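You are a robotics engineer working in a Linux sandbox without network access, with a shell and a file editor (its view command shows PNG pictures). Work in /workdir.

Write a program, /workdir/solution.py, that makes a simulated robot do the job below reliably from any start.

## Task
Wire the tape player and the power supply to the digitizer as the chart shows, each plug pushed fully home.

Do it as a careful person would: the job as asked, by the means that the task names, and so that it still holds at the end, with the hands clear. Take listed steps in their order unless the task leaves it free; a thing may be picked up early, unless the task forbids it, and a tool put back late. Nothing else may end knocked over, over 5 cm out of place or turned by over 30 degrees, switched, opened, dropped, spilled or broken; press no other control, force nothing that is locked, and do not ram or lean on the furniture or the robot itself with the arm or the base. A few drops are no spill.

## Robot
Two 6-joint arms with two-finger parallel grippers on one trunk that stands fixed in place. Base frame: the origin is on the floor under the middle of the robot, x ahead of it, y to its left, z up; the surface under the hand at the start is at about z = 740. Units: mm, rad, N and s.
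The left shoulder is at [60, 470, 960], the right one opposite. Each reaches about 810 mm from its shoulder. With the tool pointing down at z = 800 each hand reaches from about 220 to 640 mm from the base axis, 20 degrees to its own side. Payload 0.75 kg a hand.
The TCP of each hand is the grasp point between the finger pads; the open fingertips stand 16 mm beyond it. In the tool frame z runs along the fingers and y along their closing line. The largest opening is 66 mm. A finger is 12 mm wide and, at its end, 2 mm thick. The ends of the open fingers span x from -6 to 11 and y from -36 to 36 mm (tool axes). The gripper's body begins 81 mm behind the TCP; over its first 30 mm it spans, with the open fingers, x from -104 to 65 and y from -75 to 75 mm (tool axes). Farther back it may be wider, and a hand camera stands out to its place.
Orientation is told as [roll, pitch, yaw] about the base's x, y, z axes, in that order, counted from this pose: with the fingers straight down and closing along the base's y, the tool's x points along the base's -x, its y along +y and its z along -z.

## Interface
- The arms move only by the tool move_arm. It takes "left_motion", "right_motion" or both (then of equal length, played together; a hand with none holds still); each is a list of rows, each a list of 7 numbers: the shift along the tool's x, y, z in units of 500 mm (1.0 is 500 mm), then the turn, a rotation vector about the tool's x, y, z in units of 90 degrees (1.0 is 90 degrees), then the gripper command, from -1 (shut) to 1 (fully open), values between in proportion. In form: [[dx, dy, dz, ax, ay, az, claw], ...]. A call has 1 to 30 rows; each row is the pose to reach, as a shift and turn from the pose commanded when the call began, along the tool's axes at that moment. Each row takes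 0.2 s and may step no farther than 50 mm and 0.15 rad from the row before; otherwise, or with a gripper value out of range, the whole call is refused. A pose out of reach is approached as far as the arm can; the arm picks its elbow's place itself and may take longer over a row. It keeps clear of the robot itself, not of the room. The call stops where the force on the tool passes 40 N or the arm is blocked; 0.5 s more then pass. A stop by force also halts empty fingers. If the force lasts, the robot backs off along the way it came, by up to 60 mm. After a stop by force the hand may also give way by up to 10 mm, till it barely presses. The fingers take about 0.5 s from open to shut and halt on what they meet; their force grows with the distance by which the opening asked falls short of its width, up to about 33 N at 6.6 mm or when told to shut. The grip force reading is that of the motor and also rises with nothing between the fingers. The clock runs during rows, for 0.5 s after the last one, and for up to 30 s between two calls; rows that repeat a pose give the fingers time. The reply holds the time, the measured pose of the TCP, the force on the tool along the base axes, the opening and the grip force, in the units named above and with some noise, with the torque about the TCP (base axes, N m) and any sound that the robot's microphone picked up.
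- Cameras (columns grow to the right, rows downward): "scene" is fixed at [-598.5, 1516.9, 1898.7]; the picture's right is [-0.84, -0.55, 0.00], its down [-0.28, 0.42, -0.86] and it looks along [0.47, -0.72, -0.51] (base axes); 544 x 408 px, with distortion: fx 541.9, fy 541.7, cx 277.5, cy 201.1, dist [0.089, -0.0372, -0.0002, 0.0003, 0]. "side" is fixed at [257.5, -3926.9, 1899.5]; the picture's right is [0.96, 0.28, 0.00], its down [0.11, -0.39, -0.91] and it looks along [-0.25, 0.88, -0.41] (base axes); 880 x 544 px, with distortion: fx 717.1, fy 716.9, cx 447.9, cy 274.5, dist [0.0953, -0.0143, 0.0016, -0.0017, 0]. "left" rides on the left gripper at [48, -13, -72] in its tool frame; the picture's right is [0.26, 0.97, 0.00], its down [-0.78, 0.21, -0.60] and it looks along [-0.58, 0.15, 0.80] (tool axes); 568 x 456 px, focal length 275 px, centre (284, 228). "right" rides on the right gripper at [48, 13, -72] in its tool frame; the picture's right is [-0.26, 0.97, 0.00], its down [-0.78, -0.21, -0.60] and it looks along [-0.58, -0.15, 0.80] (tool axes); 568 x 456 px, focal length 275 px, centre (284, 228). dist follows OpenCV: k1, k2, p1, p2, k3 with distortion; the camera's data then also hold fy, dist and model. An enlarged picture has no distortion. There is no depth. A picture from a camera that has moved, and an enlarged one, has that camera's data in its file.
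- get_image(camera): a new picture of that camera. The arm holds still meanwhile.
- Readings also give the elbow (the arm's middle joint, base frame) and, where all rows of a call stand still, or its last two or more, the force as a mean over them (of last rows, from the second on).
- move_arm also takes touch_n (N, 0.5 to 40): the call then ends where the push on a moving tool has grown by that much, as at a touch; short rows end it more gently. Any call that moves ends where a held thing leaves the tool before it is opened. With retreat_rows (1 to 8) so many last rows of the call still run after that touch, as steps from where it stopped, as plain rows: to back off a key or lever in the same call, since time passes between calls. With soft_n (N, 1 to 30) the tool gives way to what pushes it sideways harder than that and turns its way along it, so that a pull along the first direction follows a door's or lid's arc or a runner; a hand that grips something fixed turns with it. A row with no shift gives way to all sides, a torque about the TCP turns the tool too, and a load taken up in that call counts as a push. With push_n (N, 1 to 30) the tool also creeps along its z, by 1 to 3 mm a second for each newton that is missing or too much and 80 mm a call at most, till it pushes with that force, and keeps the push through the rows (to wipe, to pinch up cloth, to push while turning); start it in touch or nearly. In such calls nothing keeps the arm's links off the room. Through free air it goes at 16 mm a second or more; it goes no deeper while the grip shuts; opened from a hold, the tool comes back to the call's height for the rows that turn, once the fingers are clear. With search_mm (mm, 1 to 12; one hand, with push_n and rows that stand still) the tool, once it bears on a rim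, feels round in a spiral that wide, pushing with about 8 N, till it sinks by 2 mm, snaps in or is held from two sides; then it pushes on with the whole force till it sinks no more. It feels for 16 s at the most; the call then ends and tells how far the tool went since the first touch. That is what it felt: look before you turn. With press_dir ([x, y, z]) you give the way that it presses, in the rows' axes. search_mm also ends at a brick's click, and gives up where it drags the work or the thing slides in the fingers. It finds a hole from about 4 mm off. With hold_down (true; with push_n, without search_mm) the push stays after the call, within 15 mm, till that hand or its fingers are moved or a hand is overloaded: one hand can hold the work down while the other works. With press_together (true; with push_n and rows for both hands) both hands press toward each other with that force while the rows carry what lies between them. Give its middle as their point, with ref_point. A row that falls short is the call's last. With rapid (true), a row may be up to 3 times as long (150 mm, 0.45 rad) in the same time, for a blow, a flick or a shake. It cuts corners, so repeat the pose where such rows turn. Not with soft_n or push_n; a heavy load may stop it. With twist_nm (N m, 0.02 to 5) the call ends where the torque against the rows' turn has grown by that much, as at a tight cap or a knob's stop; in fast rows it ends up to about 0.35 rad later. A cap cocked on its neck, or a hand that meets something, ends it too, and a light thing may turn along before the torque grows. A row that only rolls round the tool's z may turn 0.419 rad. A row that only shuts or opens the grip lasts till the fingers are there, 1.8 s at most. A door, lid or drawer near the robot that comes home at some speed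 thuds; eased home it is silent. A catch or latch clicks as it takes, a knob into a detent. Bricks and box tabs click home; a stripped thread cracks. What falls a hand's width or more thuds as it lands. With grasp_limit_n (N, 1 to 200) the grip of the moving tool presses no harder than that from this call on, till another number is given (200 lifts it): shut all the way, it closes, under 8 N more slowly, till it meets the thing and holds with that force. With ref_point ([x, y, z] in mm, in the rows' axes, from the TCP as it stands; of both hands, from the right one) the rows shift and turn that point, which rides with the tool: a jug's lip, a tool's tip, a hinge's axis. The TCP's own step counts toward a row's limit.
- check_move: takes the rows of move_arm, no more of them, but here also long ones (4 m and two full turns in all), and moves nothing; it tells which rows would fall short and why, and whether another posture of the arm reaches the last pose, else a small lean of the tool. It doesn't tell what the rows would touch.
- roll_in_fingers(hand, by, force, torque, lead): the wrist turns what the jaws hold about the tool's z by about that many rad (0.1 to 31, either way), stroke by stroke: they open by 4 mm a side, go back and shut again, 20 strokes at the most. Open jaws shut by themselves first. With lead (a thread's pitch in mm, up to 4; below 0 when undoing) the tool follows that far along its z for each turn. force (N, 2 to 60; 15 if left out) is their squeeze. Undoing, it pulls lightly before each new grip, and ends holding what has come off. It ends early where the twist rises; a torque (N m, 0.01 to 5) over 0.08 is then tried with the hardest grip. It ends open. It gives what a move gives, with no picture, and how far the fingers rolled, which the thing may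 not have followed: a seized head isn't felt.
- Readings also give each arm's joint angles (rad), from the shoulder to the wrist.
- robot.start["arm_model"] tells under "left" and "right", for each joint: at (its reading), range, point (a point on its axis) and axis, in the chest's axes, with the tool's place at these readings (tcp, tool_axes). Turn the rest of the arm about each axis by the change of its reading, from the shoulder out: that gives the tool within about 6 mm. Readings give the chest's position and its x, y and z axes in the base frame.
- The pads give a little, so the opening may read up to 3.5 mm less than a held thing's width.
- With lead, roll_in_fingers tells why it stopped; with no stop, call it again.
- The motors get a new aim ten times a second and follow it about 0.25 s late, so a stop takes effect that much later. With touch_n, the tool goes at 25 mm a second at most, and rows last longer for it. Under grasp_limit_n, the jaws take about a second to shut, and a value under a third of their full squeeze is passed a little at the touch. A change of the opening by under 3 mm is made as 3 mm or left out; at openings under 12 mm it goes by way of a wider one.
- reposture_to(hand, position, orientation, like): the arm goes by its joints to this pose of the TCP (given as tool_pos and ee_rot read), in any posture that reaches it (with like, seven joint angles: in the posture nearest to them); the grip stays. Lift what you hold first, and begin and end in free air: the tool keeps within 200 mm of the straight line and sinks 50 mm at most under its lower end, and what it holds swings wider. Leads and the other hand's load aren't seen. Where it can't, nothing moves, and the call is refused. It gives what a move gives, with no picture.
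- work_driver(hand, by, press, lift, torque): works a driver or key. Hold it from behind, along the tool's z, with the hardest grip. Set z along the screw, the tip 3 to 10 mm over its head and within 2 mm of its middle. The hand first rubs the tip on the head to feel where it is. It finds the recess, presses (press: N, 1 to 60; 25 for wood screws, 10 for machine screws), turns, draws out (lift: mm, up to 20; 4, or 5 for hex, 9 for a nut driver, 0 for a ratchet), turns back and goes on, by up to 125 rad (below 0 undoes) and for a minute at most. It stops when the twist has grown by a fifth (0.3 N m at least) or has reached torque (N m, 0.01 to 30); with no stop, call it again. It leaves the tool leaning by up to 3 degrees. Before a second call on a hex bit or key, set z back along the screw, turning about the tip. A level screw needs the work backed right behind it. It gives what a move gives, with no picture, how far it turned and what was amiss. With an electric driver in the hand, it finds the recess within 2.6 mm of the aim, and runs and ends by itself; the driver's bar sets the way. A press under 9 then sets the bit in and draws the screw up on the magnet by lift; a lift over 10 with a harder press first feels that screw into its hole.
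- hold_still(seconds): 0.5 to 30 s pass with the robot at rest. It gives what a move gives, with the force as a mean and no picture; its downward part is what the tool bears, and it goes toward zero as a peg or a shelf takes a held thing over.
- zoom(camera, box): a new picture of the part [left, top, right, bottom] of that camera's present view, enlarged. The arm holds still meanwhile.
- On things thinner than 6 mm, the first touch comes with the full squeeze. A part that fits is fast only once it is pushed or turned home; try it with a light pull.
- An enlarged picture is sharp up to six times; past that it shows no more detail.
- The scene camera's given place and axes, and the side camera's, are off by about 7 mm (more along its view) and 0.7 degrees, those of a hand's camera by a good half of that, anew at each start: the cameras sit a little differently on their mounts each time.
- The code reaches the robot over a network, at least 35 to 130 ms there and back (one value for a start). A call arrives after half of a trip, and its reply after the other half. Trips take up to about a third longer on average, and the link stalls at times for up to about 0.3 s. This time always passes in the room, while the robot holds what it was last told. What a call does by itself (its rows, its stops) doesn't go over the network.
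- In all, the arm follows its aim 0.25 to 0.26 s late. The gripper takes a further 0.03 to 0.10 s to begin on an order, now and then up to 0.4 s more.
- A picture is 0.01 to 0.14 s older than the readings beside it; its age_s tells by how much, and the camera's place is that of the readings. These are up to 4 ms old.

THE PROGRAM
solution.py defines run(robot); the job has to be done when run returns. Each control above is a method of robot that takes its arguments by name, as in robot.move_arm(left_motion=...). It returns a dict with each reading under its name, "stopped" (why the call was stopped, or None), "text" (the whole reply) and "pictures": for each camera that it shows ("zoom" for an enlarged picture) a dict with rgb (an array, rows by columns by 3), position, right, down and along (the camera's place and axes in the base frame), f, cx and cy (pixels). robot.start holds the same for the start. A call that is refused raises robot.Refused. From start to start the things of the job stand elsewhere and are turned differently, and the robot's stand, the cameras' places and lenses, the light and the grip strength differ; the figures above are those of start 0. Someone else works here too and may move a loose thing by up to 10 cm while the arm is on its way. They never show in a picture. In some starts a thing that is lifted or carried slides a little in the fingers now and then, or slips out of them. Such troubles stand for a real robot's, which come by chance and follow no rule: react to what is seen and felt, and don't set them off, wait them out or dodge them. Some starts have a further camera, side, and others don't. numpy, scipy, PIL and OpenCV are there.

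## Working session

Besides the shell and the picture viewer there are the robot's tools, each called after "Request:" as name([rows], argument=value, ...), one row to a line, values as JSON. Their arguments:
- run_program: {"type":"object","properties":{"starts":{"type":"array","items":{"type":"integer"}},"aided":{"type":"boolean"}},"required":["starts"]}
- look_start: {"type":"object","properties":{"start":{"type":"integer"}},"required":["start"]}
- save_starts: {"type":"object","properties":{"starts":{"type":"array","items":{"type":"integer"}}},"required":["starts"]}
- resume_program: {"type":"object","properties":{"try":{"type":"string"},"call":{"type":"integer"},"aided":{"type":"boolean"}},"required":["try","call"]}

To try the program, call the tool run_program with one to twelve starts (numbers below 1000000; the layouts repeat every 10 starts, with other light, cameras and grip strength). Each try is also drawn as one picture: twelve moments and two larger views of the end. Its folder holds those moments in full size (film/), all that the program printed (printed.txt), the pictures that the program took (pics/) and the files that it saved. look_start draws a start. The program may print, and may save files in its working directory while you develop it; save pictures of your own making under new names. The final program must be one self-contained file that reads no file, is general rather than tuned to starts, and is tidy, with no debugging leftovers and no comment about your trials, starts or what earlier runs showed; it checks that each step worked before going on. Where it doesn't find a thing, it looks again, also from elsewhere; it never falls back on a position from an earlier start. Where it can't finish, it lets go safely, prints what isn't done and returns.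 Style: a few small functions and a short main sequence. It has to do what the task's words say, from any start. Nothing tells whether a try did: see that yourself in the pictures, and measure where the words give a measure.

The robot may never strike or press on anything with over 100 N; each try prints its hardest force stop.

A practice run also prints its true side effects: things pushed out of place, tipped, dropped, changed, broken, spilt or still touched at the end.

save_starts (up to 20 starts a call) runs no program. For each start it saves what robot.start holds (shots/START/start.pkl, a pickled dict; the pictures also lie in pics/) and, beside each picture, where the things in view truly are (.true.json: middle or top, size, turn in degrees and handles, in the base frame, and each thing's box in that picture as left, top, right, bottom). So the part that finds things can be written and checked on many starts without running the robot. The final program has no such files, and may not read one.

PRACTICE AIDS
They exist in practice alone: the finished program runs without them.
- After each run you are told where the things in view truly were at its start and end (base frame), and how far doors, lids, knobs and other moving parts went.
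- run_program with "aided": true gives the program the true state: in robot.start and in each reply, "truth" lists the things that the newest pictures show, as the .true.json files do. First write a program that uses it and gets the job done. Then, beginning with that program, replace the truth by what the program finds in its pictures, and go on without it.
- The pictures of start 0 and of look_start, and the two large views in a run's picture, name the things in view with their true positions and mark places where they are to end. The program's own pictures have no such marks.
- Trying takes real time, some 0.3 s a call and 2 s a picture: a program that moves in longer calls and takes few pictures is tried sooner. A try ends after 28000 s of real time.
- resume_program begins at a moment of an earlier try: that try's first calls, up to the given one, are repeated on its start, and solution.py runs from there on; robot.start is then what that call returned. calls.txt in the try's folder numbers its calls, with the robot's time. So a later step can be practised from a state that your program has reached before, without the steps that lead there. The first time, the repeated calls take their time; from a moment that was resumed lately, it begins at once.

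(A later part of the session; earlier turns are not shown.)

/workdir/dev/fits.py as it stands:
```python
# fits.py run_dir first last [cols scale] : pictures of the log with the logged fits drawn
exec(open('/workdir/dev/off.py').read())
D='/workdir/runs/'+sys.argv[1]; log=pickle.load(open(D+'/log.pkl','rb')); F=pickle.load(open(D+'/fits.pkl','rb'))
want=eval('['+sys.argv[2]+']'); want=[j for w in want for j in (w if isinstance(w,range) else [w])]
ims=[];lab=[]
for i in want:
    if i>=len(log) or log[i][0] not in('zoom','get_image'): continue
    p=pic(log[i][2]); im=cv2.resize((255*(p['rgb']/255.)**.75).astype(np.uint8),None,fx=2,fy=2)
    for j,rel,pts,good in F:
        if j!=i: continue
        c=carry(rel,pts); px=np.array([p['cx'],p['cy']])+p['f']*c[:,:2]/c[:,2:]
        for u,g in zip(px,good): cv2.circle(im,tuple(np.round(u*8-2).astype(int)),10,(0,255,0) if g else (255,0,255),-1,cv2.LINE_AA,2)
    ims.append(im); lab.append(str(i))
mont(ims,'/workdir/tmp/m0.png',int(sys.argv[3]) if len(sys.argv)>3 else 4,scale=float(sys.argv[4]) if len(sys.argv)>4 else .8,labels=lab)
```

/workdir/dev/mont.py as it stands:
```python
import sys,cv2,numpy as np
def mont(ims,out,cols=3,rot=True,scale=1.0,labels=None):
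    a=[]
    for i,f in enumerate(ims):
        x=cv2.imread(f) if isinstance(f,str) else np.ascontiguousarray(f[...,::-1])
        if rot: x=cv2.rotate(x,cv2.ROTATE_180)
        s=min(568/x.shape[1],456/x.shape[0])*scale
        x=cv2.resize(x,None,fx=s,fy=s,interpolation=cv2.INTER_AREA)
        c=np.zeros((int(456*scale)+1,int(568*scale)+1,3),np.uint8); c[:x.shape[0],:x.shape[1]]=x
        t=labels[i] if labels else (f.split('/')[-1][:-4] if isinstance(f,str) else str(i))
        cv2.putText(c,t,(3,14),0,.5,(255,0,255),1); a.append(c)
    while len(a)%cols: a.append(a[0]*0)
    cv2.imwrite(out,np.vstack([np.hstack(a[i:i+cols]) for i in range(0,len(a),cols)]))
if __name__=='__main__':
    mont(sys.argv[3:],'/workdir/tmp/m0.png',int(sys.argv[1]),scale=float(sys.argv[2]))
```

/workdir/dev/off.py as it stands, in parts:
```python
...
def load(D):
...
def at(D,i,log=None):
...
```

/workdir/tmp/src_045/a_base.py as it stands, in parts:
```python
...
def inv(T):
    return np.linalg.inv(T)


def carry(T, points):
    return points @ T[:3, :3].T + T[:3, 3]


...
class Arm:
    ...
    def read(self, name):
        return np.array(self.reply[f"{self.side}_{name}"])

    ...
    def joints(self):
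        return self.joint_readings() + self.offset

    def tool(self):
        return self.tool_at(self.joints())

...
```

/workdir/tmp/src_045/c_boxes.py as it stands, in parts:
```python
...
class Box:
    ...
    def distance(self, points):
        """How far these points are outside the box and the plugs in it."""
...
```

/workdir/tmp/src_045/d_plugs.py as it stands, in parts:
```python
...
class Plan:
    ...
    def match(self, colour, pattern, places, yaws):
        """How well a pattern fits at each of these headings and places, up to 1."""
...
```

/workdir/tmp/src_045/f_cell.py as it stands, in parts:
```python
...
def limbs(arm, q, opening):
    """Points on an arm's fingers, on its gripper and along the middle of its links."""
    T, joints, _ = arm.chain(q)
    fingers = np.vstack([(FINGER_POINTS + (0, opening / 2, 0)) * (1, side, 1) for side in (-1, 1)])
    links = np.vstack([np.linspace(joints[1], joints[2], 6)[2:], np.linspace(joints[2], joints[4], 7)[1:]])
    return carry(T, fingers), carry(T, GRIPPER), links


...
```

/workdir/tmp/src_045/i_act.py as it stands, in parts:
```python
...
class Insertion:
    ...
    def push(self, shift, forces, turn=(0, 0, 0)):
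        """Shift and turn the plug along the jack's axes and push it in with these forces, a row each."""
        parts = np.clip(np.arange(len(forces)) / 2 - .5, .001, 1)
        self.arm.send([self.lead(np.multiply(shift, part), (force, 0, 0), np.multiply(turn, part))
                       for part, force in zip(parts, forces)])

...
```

```bash
cd /workdir && cat dev/nn.py; python3 dev/nn.py runs/045_start75 280 880 | cut -c1-190 | grep -v "\] tip\|^   F" | head -150
```

```text
"compact notes: nn.py RUNDIR [from [to]]"
import sys,re
L=open(sys.argv[1]+'/notes.txt').read().split('\n'); a=int(sys.argv[2]) if len(sys.argv)>2 else 0; b=int(sys.argv[3]) if len(sys.argv)>3 else 1e9
out=[];cur=''
for l in L:
    m=re.match(r'\[(\d+)\] (\S+)(.*)',l)
    if l.startswith('   F'): continue
    if not m: out.append(cur); cur=l[:150]; continue
    i,k,r=int(m[1]),m[2],m[3]
    if not a<=i<=b or k in('saw','STEP'): continue
    num=lambda s:[float(x) for x in re.findall(r'-?\d+\.?\d*(?:e-?\d+)?',s)]
    if k=='tip':
        v=num(r); cur+=f' {v[0]:.1f}'+(f'({v[1]:.0f},{v[2]:.0f})' if max(abs(v[1]),abs(v[2]))>1.3 and v[0]>-6 else '')+(f'<{v[5]:.0f}>' if abs(v[5])>1.6 else '')
    elif k=='push': v=num(r); cur+=f' P{v[0]:.0f}:{v[2]:.1f}'+'+-'['False' in r]
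    elif k=='heard': cur+=r.upper()
    elif k=='back': v=num(r); cur+=f' back{v[0]:.0f}@{v[1]:.0f}'
    elif k=='held': v=num(r); cur+=f' h{v[2]:.1f}'
    elif k=='steady': v=num(r); cur+=f' STEADY{r.split()[0][0]}({v[0]:.0f},{v[1]:.0f},{v[2]:.0f};F{v[5]:.0f})'
    elif k=='roll': cur+=f' roll{num(r)[0]:.0f}'
    elif k=='find':
        v=num(r); cur+=' find'+(f'({v[0]:.0f},{v[1]},{v[2]},d={v[3]:.0f},{v[4]:.0f})' if v[1]<.7 or max(abs(v[3]),abs(v[4]))>3 else '')
    elif k=='gap': v=num(r); cur+=f' gap[{r.split()[0][:3]} {re.search("red|white|yellow|black",r)[0][0]}]{-v[4]:.1f}'+(f'q{v[3]}' if v[3]<.7 else '')
    elif k in('JOB','PULL','calibration','TRIAL'): out.append(cur); cur=f'[{i}] {k} '+re.sub(r'(\d)\.\d*',r'\1',r.replace('746.7','')).strip()
    else: cur+=f' |[{i}] {k}{r[:70]}|'
out.append(cur); print('\n'.join(o for o in out if o))
 gap[dig b]-1.3q0.13 gap[dig b]-1.3q0.14 gap[dig b]-1.1q0.13 gap[pow b]-1.1q0.12 gap[pow b]-0.9q0.14 |[304] gap: box unclear 79 0.6| find
[378] PULL black [621 91 749] left [549 48 749] 34 [-174 99 0 ] |[382] pinch 2.3| |[398] pulled 2.3|
[409] JOB black [433 152 749] left 50 digitizer h0.5 find roll10 -11.2 -3.1 -2.8(-0,2) -3.1 2.2(1,2) h0.6 6.4(3,4) h0.5 -5.7 h0.5 -2.6(0,3) -2.9(-1,2) 3.3(1,4) h0.6 -7.2 -3.9 4.5(1,2) 5.9 ST
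[587] JOB red [ 232 -112 749] right 24 digitizer |[592] pick 32.01 -10.0 0.0| |[600] descended 8.09 [ 1.3 -0.6 5.6]| |[600] TROUBLE the fingers did not get down| gap[dig b]-1.4q0.18 gap[dig 
[704] PULL black [622 93 749] left [547 47 749] 34 [-172 21 0 ] |[711] pinch 0.0| |[711] TROUBLE the fingers missed the black lead|
[714] JOB red [ 231 -113 749] right 24 digitizer |[719] pick 32.01 -20.0 0.0| |[732] descended 5.58 [3.5 0.2 3.5]| h0.5 find roll0 -17.0 -2.7(0,-2)<-2> -2.6 3.9 5.1 6.4 8.9 9.6 10.6 11.7<3> 
[822] JOB black [ 394 -177 749] right 24 digitizer |[824] pick 24.0 10.0 0.0| |[830] descended 1.82 [ 0.1 -0. 1.3]| find roll0 -11.7 -2.2 3.9 4.2 5.2 h0.6 6.1 6.9 7.4 7.7 8.1 11.6<4> P13:9.5
[879] JOB black [ 226 -129 749] right 24 power supply
cpu 193 s, 404 pictures
```

```bash
cd /workdir && python3 dev/nn.py runs/045_start75 400 590 | fold -w 220; python3 dev/fits.py 045_start75 "411,420,424,428,434,440,446,452,458,range(460,480)" 4 .5
```

```text
[409] JOB black [433 152 749] left 50 digitizer h0.5 find roll10 -11.2 -3.1 -2.8(-0,2) -3.1 2.2(1,2) h0.6 6.4(3,4) h0.5 -5.7 h0.5 -2.6(0,3) -2.9(-1,2) 3.3(1,4) h0.6 -7.2 -3.9 4.5(1,2) 5.9 STEADYr(-2,-3,2;F31) h0.5 6.8 h0
.5 7.2 h0.5 9.5 h0.4 10.2(0,-2) h0.4 11.2(0,-3) h0.4 13.5(0,-4) h0.4 14.1(0,-5) h0.4 16.1(0,-6) h0.4 16.8(1,-7) h0.4 17.5(1,-8) h0.3 P14:18.3- h0.4 |[510] jab 20.0 [18.7 0.7 -9.1] [-0.5 1.7] 53.01| h0.4 |[512] jab 24.0 [
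22.8 2.1 -5.5] [-0.2 1.9] 34.99| h0.3 |[514] jab 27.0 [26.1 2.6 -4. ] [-0.4 2. ] 41.53| h0.5 29.3(6,-5) gap[dig b]-1.4q0.19 gap[dig b]-1.0q0.23 gap[dig b]-1.1q0.16
[587] JOB red [ 232 -112 749] right 24 digitizer
cpu 193 s, 404 pictures
```

View /workdir/tmp/m0.png

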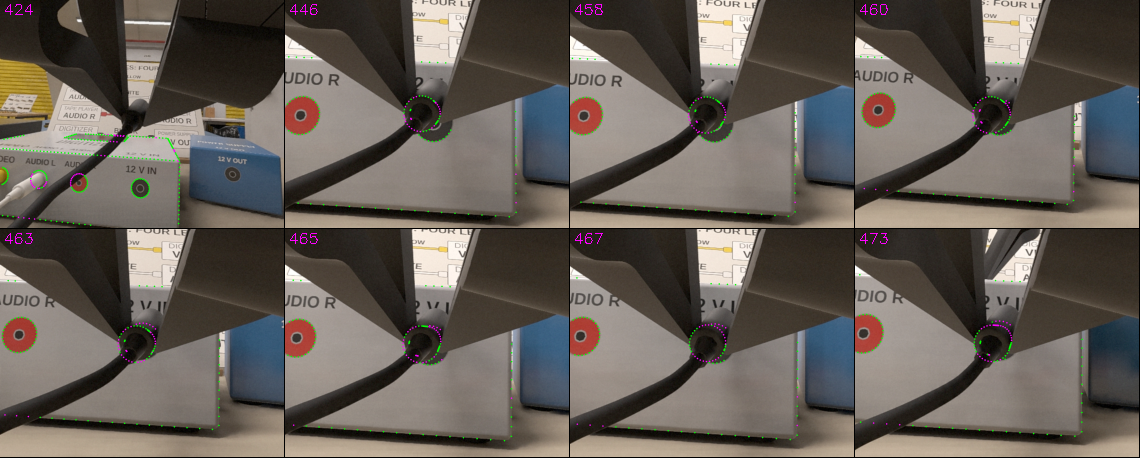

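```bash
cd /workdir && cat > tmp/t44.py <<'EOF'
import glob,re,collections,numpy as np
S=collections.defaultdict(list)
for D in sorted(glob.glob('runs/04[235]_*')):
    T=open(D+'/notes.txt').read()
    for blk in re.split(r'(?=\[\d+\] (?:JOB|AGAIN|STEP|gap))',T)[1:]:
        m=re.match(r'\[(\d+)\] JOB (\w+) \[.*?\] (\w+) (\S+) (.*)',blk)
        if not m or m[5]=='False' or '] tip' not in blk: continue
        q=[float(x) for x in re.findall(r'\] held \S+ \S+ (\S+)',blk)]; n=len(re.findall(r'\] tip',blk))
        ok='snap' in blk or 'True' in ''.join(re.findall(r'\] push.*',blk))
        S[round(float(m[4])),m[2]=='black'].append((ok,len(q)/n))
        if len(q)/n>.2 or (not ok and '] push' not in blk): print(D[5:],m[1],m[2],m[3],m[4],m[5],'ok' if ok else 'FAIL',n,len(q),np.round(np.percentile(q,[0,50]),2) if q else '',re.findall(r'TROUBLE (.*)',blk))
for k,v in sorted(S.items()): print(k,len(v),sum(x[0] for x in v))
EOF
python3 tmp/t44.py
```

```text
042_start43 1349 red left 42.0 tape player FAIL 1 0  []
042_start55 1107 yellow right 24.0 digitizer FAIL 5 0  []
042_start98 751 yellow right 24.0 tape player FAIL 4 6 [0.4  0.43] []
042_start98 851 black right 24.0 digitizer FAIL 1 0  ['stopped in row 9 (right hand): the force on the tool passed its limit at 46 N (the readings are from after the stop); the commanded pose is now the measured one']
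042_start98 889 black right 24.0 digitizer FAIL 4 0  ['the black plug did not go into the digitizer']
043_start51 318 black right 24.0 power supply ok 9 6 [0.46 0.52] []
043_start62 684 black right 24.0 power supply ok 8 3 [0.59 0.6 ] []
043_start65 664 red left 24.0 tape player ok 14 5 [0.53 0.59] []
043_start65 801 black right 24.0 power supply ok 10 3 [0.56 0.58] []
045_start74 255 yellow left 33.0 digitizer FAIL 10 0  ['the yellow plug did not go into the digitizer']
045_start75 409 black left 50.0 digitizer FAIL 25 20 [0.34 0.44] []
045_start77 239 white right 24.0 digitizer ok 20 11 [0.53 0.59] []
045_start77 398 black right 24.0 power supply ok 8 2 [0.57 0.58] []
(16, False) 11 9
(16, True) 8 8
(24, False) 143 122
(24, True) 44 39
(33, False) 21 15
(33, True) 4 4
(42, False) 36 26
(42, True) 11 11
(50, True) 3 1
```

```bash
cd /workdir && python3 dev/nn.py runs/045_start74 200 316 | fold -w 220; echo; python3 dev/nn.py runs/045_start72 170 283 | fold -w 220;  python3 dev/nn.py runs/045_start72 440 545 | fold -w 220; python3 dev/nn.py runs/045_start72 720 770 | fold -w 220; echo; python3 dev/nn.py runs/045_start73 270 310 | fold -w 220; python3 dev/nn.py runs/045_start73 436 465 | fold -w 220; python3 dev/nn.py runs/045_start118 420 472 | fold -w 220
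```

```text
 9.1<2> 9.3<3> 9.6<3> SNAP P12:14.7+ 13.8 |[207] FINISHED -0.08 0.0| |[222] TROUBLE the yellow lead can't be drawn clear|
[229] PULL yellow [358 -35 744] left [430 10 744] 24 [ 2 117 0 ] |[235] descended 3.04 [ 0.4 -0.8 2.1]| |[236] pinch 3.1| |[246] pulled 3.1|
[255] JOB yellow [381 57 744] left 33 digitizer find roll0 -15.8 -2.7 0.0(2,-2) -0.8(1,-2) -1.0(1,-3) -1.5(0,-3) -2.1(-0,-3) -5.9 -2.0 -4.5(0,-3) |[300] laying down [297.2 -29.6 744.6] -131.31| |[305] TROUBLE the yellow 
plug did not go into the digitizer|
[316] JOB yellow [294 -30 744] right 24 digitizer
cpu 104 s, 241 pictures

 13.3 |[170] jab 15.0 [13.3 -0.2 -0. ] [ 0.2 -0.5] 0.92| 13.6<14> |[172] FINISHED 0.68 13.64| gap[dig b]-1.4q0.12 gap[dig b]-1.3q0.13 gap[dig b]-1.0q0.14 gap[pow b]-1.2q0.12 gap[pow b]-1.0q0.13 gap[pow b]-1.0q0.14
[274] PULL black [555 -25 745] right [462 -65 745] 24 [-87 134 0 ] |[280] !! move_arm stopped in row 10 (right hand): the force on the tool passed| |[280] TROUBLE stopped in row 10 (right hand): the force on the tool pas
sed its limi|
[283] JOB white [213 -57 745] left 42 digitizer
cpu 151 s, 332 pictures
 gap[dig b]-1.3q0.14 gap[dig b]-1.3q0.15 gap[dig b]-1.1q0.14 gap[pow b]-1.1q0.11 gap[pow b]-1.1q0.14 gap[pow b]-1.0q0.13
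[532] PULL black [549 -27 745] right [489 -62 745] 34 [-56 91 0 ] |[541] descended 18.41 [ 2.8 4.9 12.6]| |[541] TROUBLE the fingers did not get down| |[545] !! move_arm stopped in row 5 (right hand): the force on the to
ol passed | |[545] TROUBLE stopped in row 5 (right hand): the force on the tool passed its limit|
[545] JOB black [ 243 -277 745] right 42 digitizer
cpu 151 s, 332 pictures
[722] JOB white [632 228 745] left 33 tape player |[726] TROUBLE the white plug does not lie as it did|
[729] JOB white [548 160 745] left 33 tape player |[739] descended 2.18 [-1.5 0.6 -1.3]| find roll0 h0.3 h0.2 h0.3 h0.3 h0.2 h0.2 h0.2 |[755] laying down [413.9 108.4 745.6] 4.45| |[760] TROUBLE the white plug did not go
 into the tape player|
[769] JOB white [429 108 745] left 33 tape player
cpu 151 s, 332 pictures

[273] JOB red [280 -71 750] right 24 digitizer |[278] pick 39.4 0.0 0.0| |[289] descended 32.28 [14. 15. 20.5]| |[289] TROUBLE the fingers did not get down| |[296] RESYNC [-73.9 -68.5 41.7 64.1 -44.9 -52.4]|
[310] PULL red [280 -68 750] left [302 -49 750] 24 [-5 79 0 ]
cpu 91 s, 218 pictures
[438] JOB black [266 -64 750] right 24 power supply |[442] TROUBLE the black plug does not lie as it did|
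[445] JOB black [288 10 750] right 16 power supply |[448] pick 39.4 0.0 0.0| |[457] TROUBLE the right arm can't reach|
[463] JOB black [283 -0 750] right 16 power supply |[465] pick 32.01 0.0 0.0|
cpu 91 s, 218 pictures
[422] JOB red [588 178 746] left 24 False |[426] pick 24.0 -10.0 0.0| |[432] laying down [ 355.6 -108.4 746.1] -29.02|
[448] JOB red [ 363 -113 746] right 16 tape player |[457] laying down [ 452.8 -108.4 746.1] 0.01| |[462] TROUBLE the red plug can't go into the tape player as it is held|
[470] JOB red [ 449 -107 746] right 16 tape player
cpu 85 s, 214 pictures
```

```bash
cd /workdir && grep -n "saw black\|STEP" runs/045_start72/notes.txt | head -30 | cut -c1-150; python3 dev/fits.py 045_start72 "range(74,118)" 6 .33; cp tmp/m0.png tmp/m1.png;  python3 dev/fits.py 045_start72 "range(262,282),range(526,545)" 3 .66
```

```text
8:[73] saw black [(([ 242., -277.]), -126, '')]
9:[74] saw black [(([ 242., -277.]), -126, '')]
19:[89] saw black [(([ 243., -278.]), -126, '')]
24:[102] saw black [(([ 242., -276.]), -126, '')]
26:[103] saw black [(([ 243., -276.]), -127, '')]
30:[112] saw black [(([ 242., -277.]), -126, '')]
36:[118] STEP wire 6.63
38:[123] saw black [(([ 243., -277.]), -126, '')]
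74:[184] saw black [(([ 242., -276.]), -126, '')]
75:[185] saw black [(([ 242., -276.]), -126, '')]
81:[194] saw black [(([ 242., -277.]), -126, '')]
82:[195] STEP seek_end 11.28
99:[229] saw black [(([ 242., -277.]), -126, '')]
100:[230] saw black [(([ 242., -277.]), -126, '')]
110:[255] saw black [(([ 242., -276.]), -126, '')]
111:[256] saw black [(([ 242., -276.]), -126, '')]
122:[283] STEP wire 12.04
172:[369] STEP wire 12.68
212:[438] saw black [(([ 243., -277.]), -126, '')]
216:[447] STEP seek_end 15.73
226:[480] saw black [(([ 242., -277.]), -126, '')]
227:[481] saw black [(([ 242., -276.]), -126, '')]
234:[509] saw black [(([ 242., -276.]), -127, '')]
235:[510] saw black [(([ 242., -276.]), -126, '')]
238:[519] saw black [(([ 243., -277.]), -126, '')]
245:[544] STEP seek_end 21.72
248:[545] STEP wire 26.92
251:[548] saw black [(([ 243., -276.]), -126, '')]
283:[614] STEP wire 6.16
316:[672] saw black [(([520., -50.]), 15, '')]
```

View /workdir/tmp/m1.png

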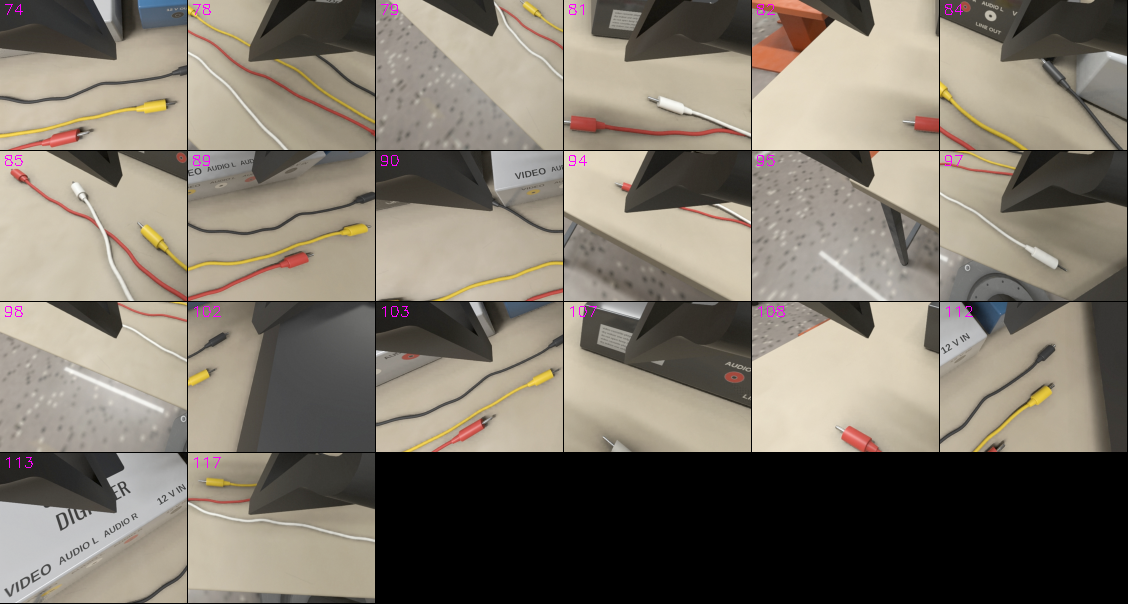

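View /workdir/tmp/m0.png

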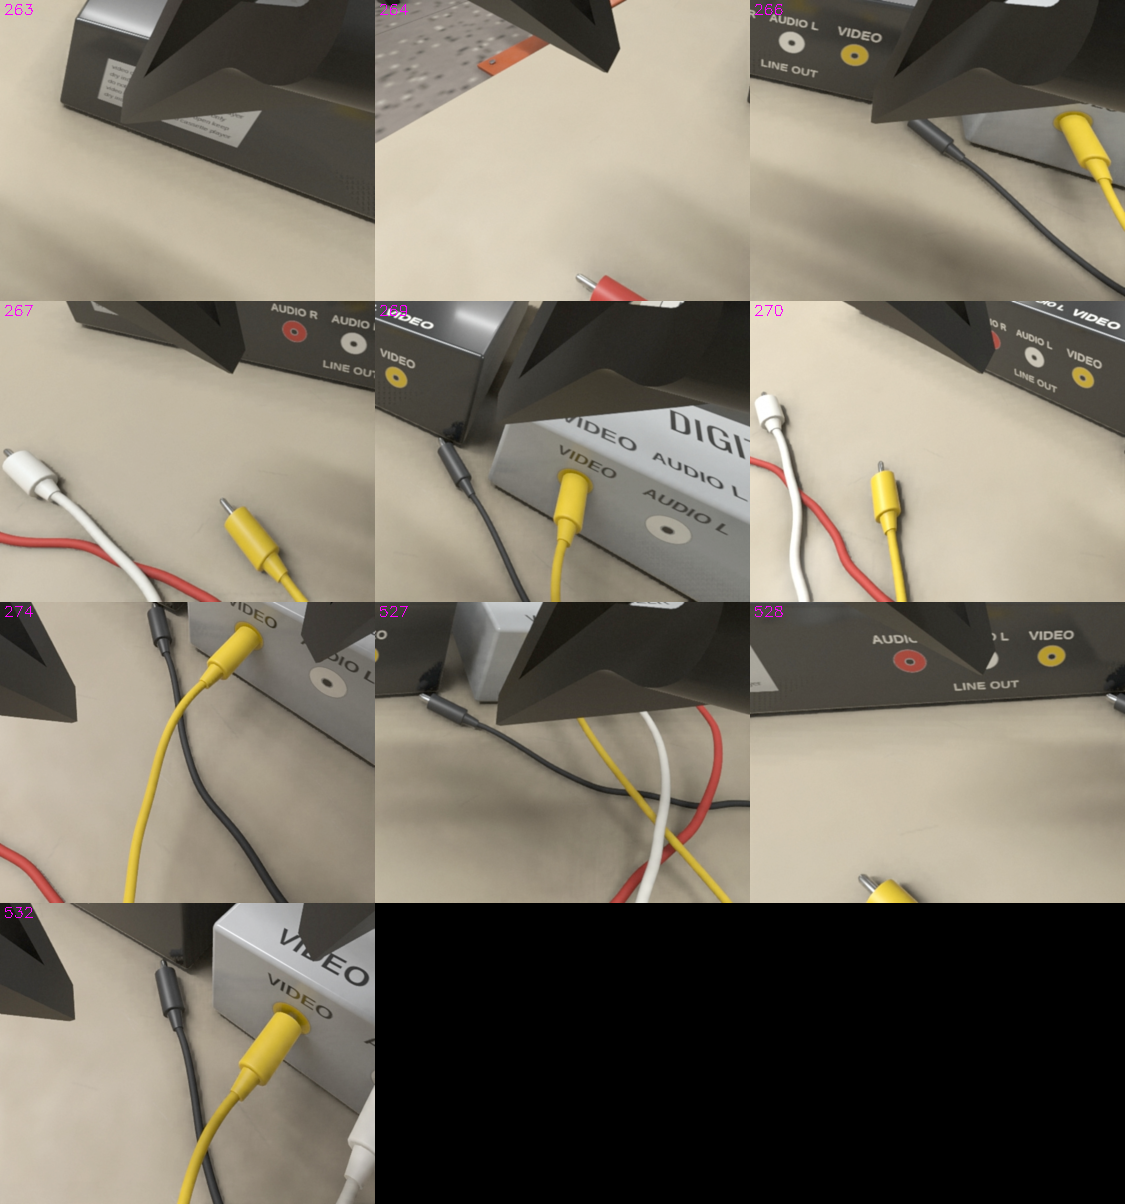

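```bash
cd /workdir && cat dev/off.py | head -60; cat > tmp/t45.py <<'EOF'
exec(open('/workdir/dev/off.py').read())
D='/workdir/runs/045_start72'; log=pickle.load(open(D+'/log.pkl','rb'))
for i in list(range(276,283))+list(range(535,546)):
    if log[i][0]!='move_arm': continue
    cell,_=at(D,i,log); arm=cell.arms[1]; arm.reply=log[i][2]
    f,b,l=limbs(arm,arm.joints(),float(arm.read('grip_width')))
    dg=cell.digitizer; L=lambda p:carry(inv(dg.frame),p)
    k=dg.distance(f).argmin(); j=dg.distance(b).argmin()
    print(i,len(log[i][1]['right_motion']),'tcp',L(arm.tool()[:3,3]),'F',arm.read('force'),'w',arm.read('grip_width'),'finger',dg.distance(f).min().round(1),L(f[k]),'body',dg.distance(b).min().round(1),L(b[j]),'tape',cell.player.distance(np.vstack([f,b])).min().round(1),log[i][2].get('heard'))
EOF
python3 tmp/t45.py
```

```text
"offline helpers: load the program and logged views"
import glob,pickle,sys,types,os,time
sys.path.insert(0,'/workdir/dev')
exec('\n'.join(open(f).read() for f in sorted(glob.glob('/workdir/src/*.py'))))
from mont import mont
def note(*a,**k):
    if VERB: print(*a)
VERB=False
def pic(o):
    p=dict(list(o['pictures'].values())[0])
    if p['rgb'].ndim<3: p['rgb']=np.ascontiguousarray(cv2.imdecode(p['rgb'],1)[...,::-1])
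    return p
np.set_printoptions(precision=2,suppress=True,linewidth=200)
def load(D):
    D=D if '/' in D else glob.glob(f'/workdir/runs/{D}_*')[0]
    log=pickle.load(open(D+'/log.pkl','rb')); rob=types.SimpleNamespace(start=log[0][2])
    arms=[Arm(rob,s) for s in ('left','right')]; V=[]
    for i,(n,k,o,*rest) in enumerate(log[1:]):
        if 'left_tool_pos' in o:
            for a in arms: a.reply=o
        if n in('get_image','zoom') and k['camera'] in ('left','right'):
            a=arms[k['camera']=='right']; v=View(a,pic(o)); v.i=i+1; v.truth=o.get('truth'); v.zoom=n=='zoom'; v.tag=rest; V.append(v)
    return log,arms,V
def draw(v,fits=(),mask=True,s=2):
    im=cv2.resize(v.rgb,None,fx=s,fy=s,interpolation=cv2.INTER_CUBIC)
    if mask: cv2.drawContours(im,cv2.findContours(cv2.resize(v.clear,None,fx=s,fy=s),cv2.RETR_LIST,cv2.CHAIN_APPROX_NONE)[0],-1,(0,255,255),1)
    for f in fits:
        if not f.count: continue
        for p,g in zip(v.pixels(carry(f.relative,f.points)),f.good): cv2.circle(im,tuple(np.round((p+.5)*s*4-2).astype(int)),6,(0,255,0) if g else (255,0,255),-1,cv2.LINE_AA,2)
    return im
import json,re
def restore(log,arms,i=-1):
    st=log[i][3]; boxes=make_boxes()
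    for a,(o,m,_) in zip(arms,st['arms']): a.offset,a.mount,a.stand=o,m,st.get('stand',np.eye(4))
    for b,f in zip(boxes,st['boxes']): b.frame=f
    return st['table'],boxes
def all_truth(log):
    T=[]
    for e in log:
        for t in e[2].get('truth') or []:
            if not any(u['name']==t['name'] and np.linalg.norm(np.subtract(u['centre'],t['centre']))<3 for u in T): T.append(t)
    return T

def at(D,i,log=None):
    "cell as it was at call i, and the view of that call"
    log=log or pickle.load(open(D+'/log.pkl','rb')); cell=Cell(types.SimpleNamespace(start=log[0][2])); st=log[i][3]
    for a,(o,m,aim) in zip(cell.arms,st['arms']): a.offset,a.mount,a.stand,a.aim=o,m,st['stand'],aim; a.reply=[e[2] for e in log[:i+1] if 'left_tool_pos' in e[2]][-1]
    for b,f,fl in zip(cell.boxes,st['boxes'],st['filled']): b.frame,b.filled=f,set(fl)
    cell.table=st['table']
    for c,f,cr in st['plugs']: cell.plugs.append(Plug(c,f)); cell.plugs[-1].crowded,cell.plugs[-1].covered=cr if isinstance(cr,tuple) else (False,False)
    return cell,(View(cell.arms[log[i][1]['camera']=='right'],pic(log[i][2])) if log[i][0] in('zoom','get_image') else None)
276 6 tcp [-48.86  88.12  57.16] F [-15.6 -15.5  24.7] w 25.1 finger -6.0 [-39.45  75.47  44.88] body 44.3 [-29.84   0.89 107.72] tape 75.4 None
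277 9 tcp [-49.04  87.97  56.63] F [-10.6  -8.9  24.6] w 24.7 finger -5.6 [-39.57  75.58  44.38] body 43.7 [-29.81   0.66 106.97] tape 75.4 None
278 10 tcp [-48.7   90.09  54.92] F [-10.8 -11.3  23.7] w 24.3 finger -5.1 [-41.42  75.09  45.21] body 41.8 [-29.53   2.39 104.59] tape 73.6 None
279 9 tcp [-48.76  90.48  54.34] F [-6.2 -5.5 24.1] w 24.3 finger -5.0 [-41.36  75.55  44.62] body 40.9 [-28.97   2.88 103.94] tape 73.2 None
280 12 tcp [-49.5   92.27  55.03] F [-4.4 -1.8  8.3] w 24.7 finger -3.5 [-41.95  77.26  45.2 ] body 41.9 [-30.27   4.14 103.9 ] tape 72.2 None
281 3 tcp [-49.79  92.12  55.95] F [-4.2  1.3  5.8] w 24.7 finger -3.1 [-42.45  77.11  45.97] body 42.5 [-30.94   3.51 104.11] tape 72.7 None
282 5 tcp [-49.9   92.32  56.96] F [-5.8 -0.4  7. ] w 25.1 finger -2.7 [-42.42  77.18  46.94] body 43.1 [-31.04   3.63 104.97] tape 72.6 None
535 4 tcp [-36.09 109.51  40.06] F [2.1 5.6 8.7] w 33.8 finger -1.2 [-24.29  79.79  47.19] body 35.7 [-23.73  28.37 101.62] tape 51.5 None
536 5 tcp [-35.84 108.5   38.74] F [5.6 9.2 9.2] w 33.8 finger -2.5 [-23.99  78.83  45.99] body 34.7 [-23.47  27.58 100.59] tape 51.6 None
537 5 tcp [-36.14 108.98  38.32] F [-1.2  3.5  9.2] w 33.8 finger -2.1 [-24.31  79.31  45.61] body 34.7 [ -9.03  36.91 108.46] tape 51.8 None
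538 6 tcp [-36.26 112.18  32.12] F [ 4.3  9.5 14.8] w 33.4 finger -3.9 [-24.91  77.16  46.45] body 27.3 [ -8.92  38.81 100.81] tape 50.9 None
539 8 tcp [-36.31 112.37  31.41] F [-1.4  2.6 15. ] w 33.4 finger -3.9 [-24.99  77.44  45.97] body 27.1 [ -9.06  39.41 100.57] tape 50.9 None
540 6 tcp [-36.   110.99  30.47] F [ 6.7 12.6 15. ] w 33.1 finger -5.2 [-24.65  76.31  45.22] body 26.4 [ -8.52  38.5  100.03] tape 51.0 None
541 7 tcp [-35.86 110.51  30.11] F [ 5.2 11.  15.3] w 33.1 finger -5.7 [-24.58  75.77  44.79] body 26.0 [-8.51 37.82 99.52] tape 50.9 None
542 5 tcp [-36.75 110.58  31.91] F [ 9.3 15.4  5.6] w 33.4 finger -4.8 [-25.43  75.68  46.55] body 27.8 [ -9.38  37.8  101.22] tape 51.8 None
543 5 tcp [-36.86 110.66  32.12] F [ 9.8 14.7  6.5] w 33.4 finger -4.6 [-25.51  75.75  46.72] body 28.0 [ -9.42  37.83 101.34] tape 51.9 None
544 7 tcp [-42.83  96.9   54.02] F [12.2 12.3 -5.8] w 33.8 finger -5.0 [-39.16  75.06  46.48] body 52.2 [-31.56  16.36 116.57] tape 62.5 None
545 11 tcp [-52.43  68.28  67.26] F [-6.2 -9.1  1.8] w 65.7 finger 2.5 [-37.39  35.26  52.31] body 75.0 [-26.73   4.03 145.11] tape 85.1 None
```

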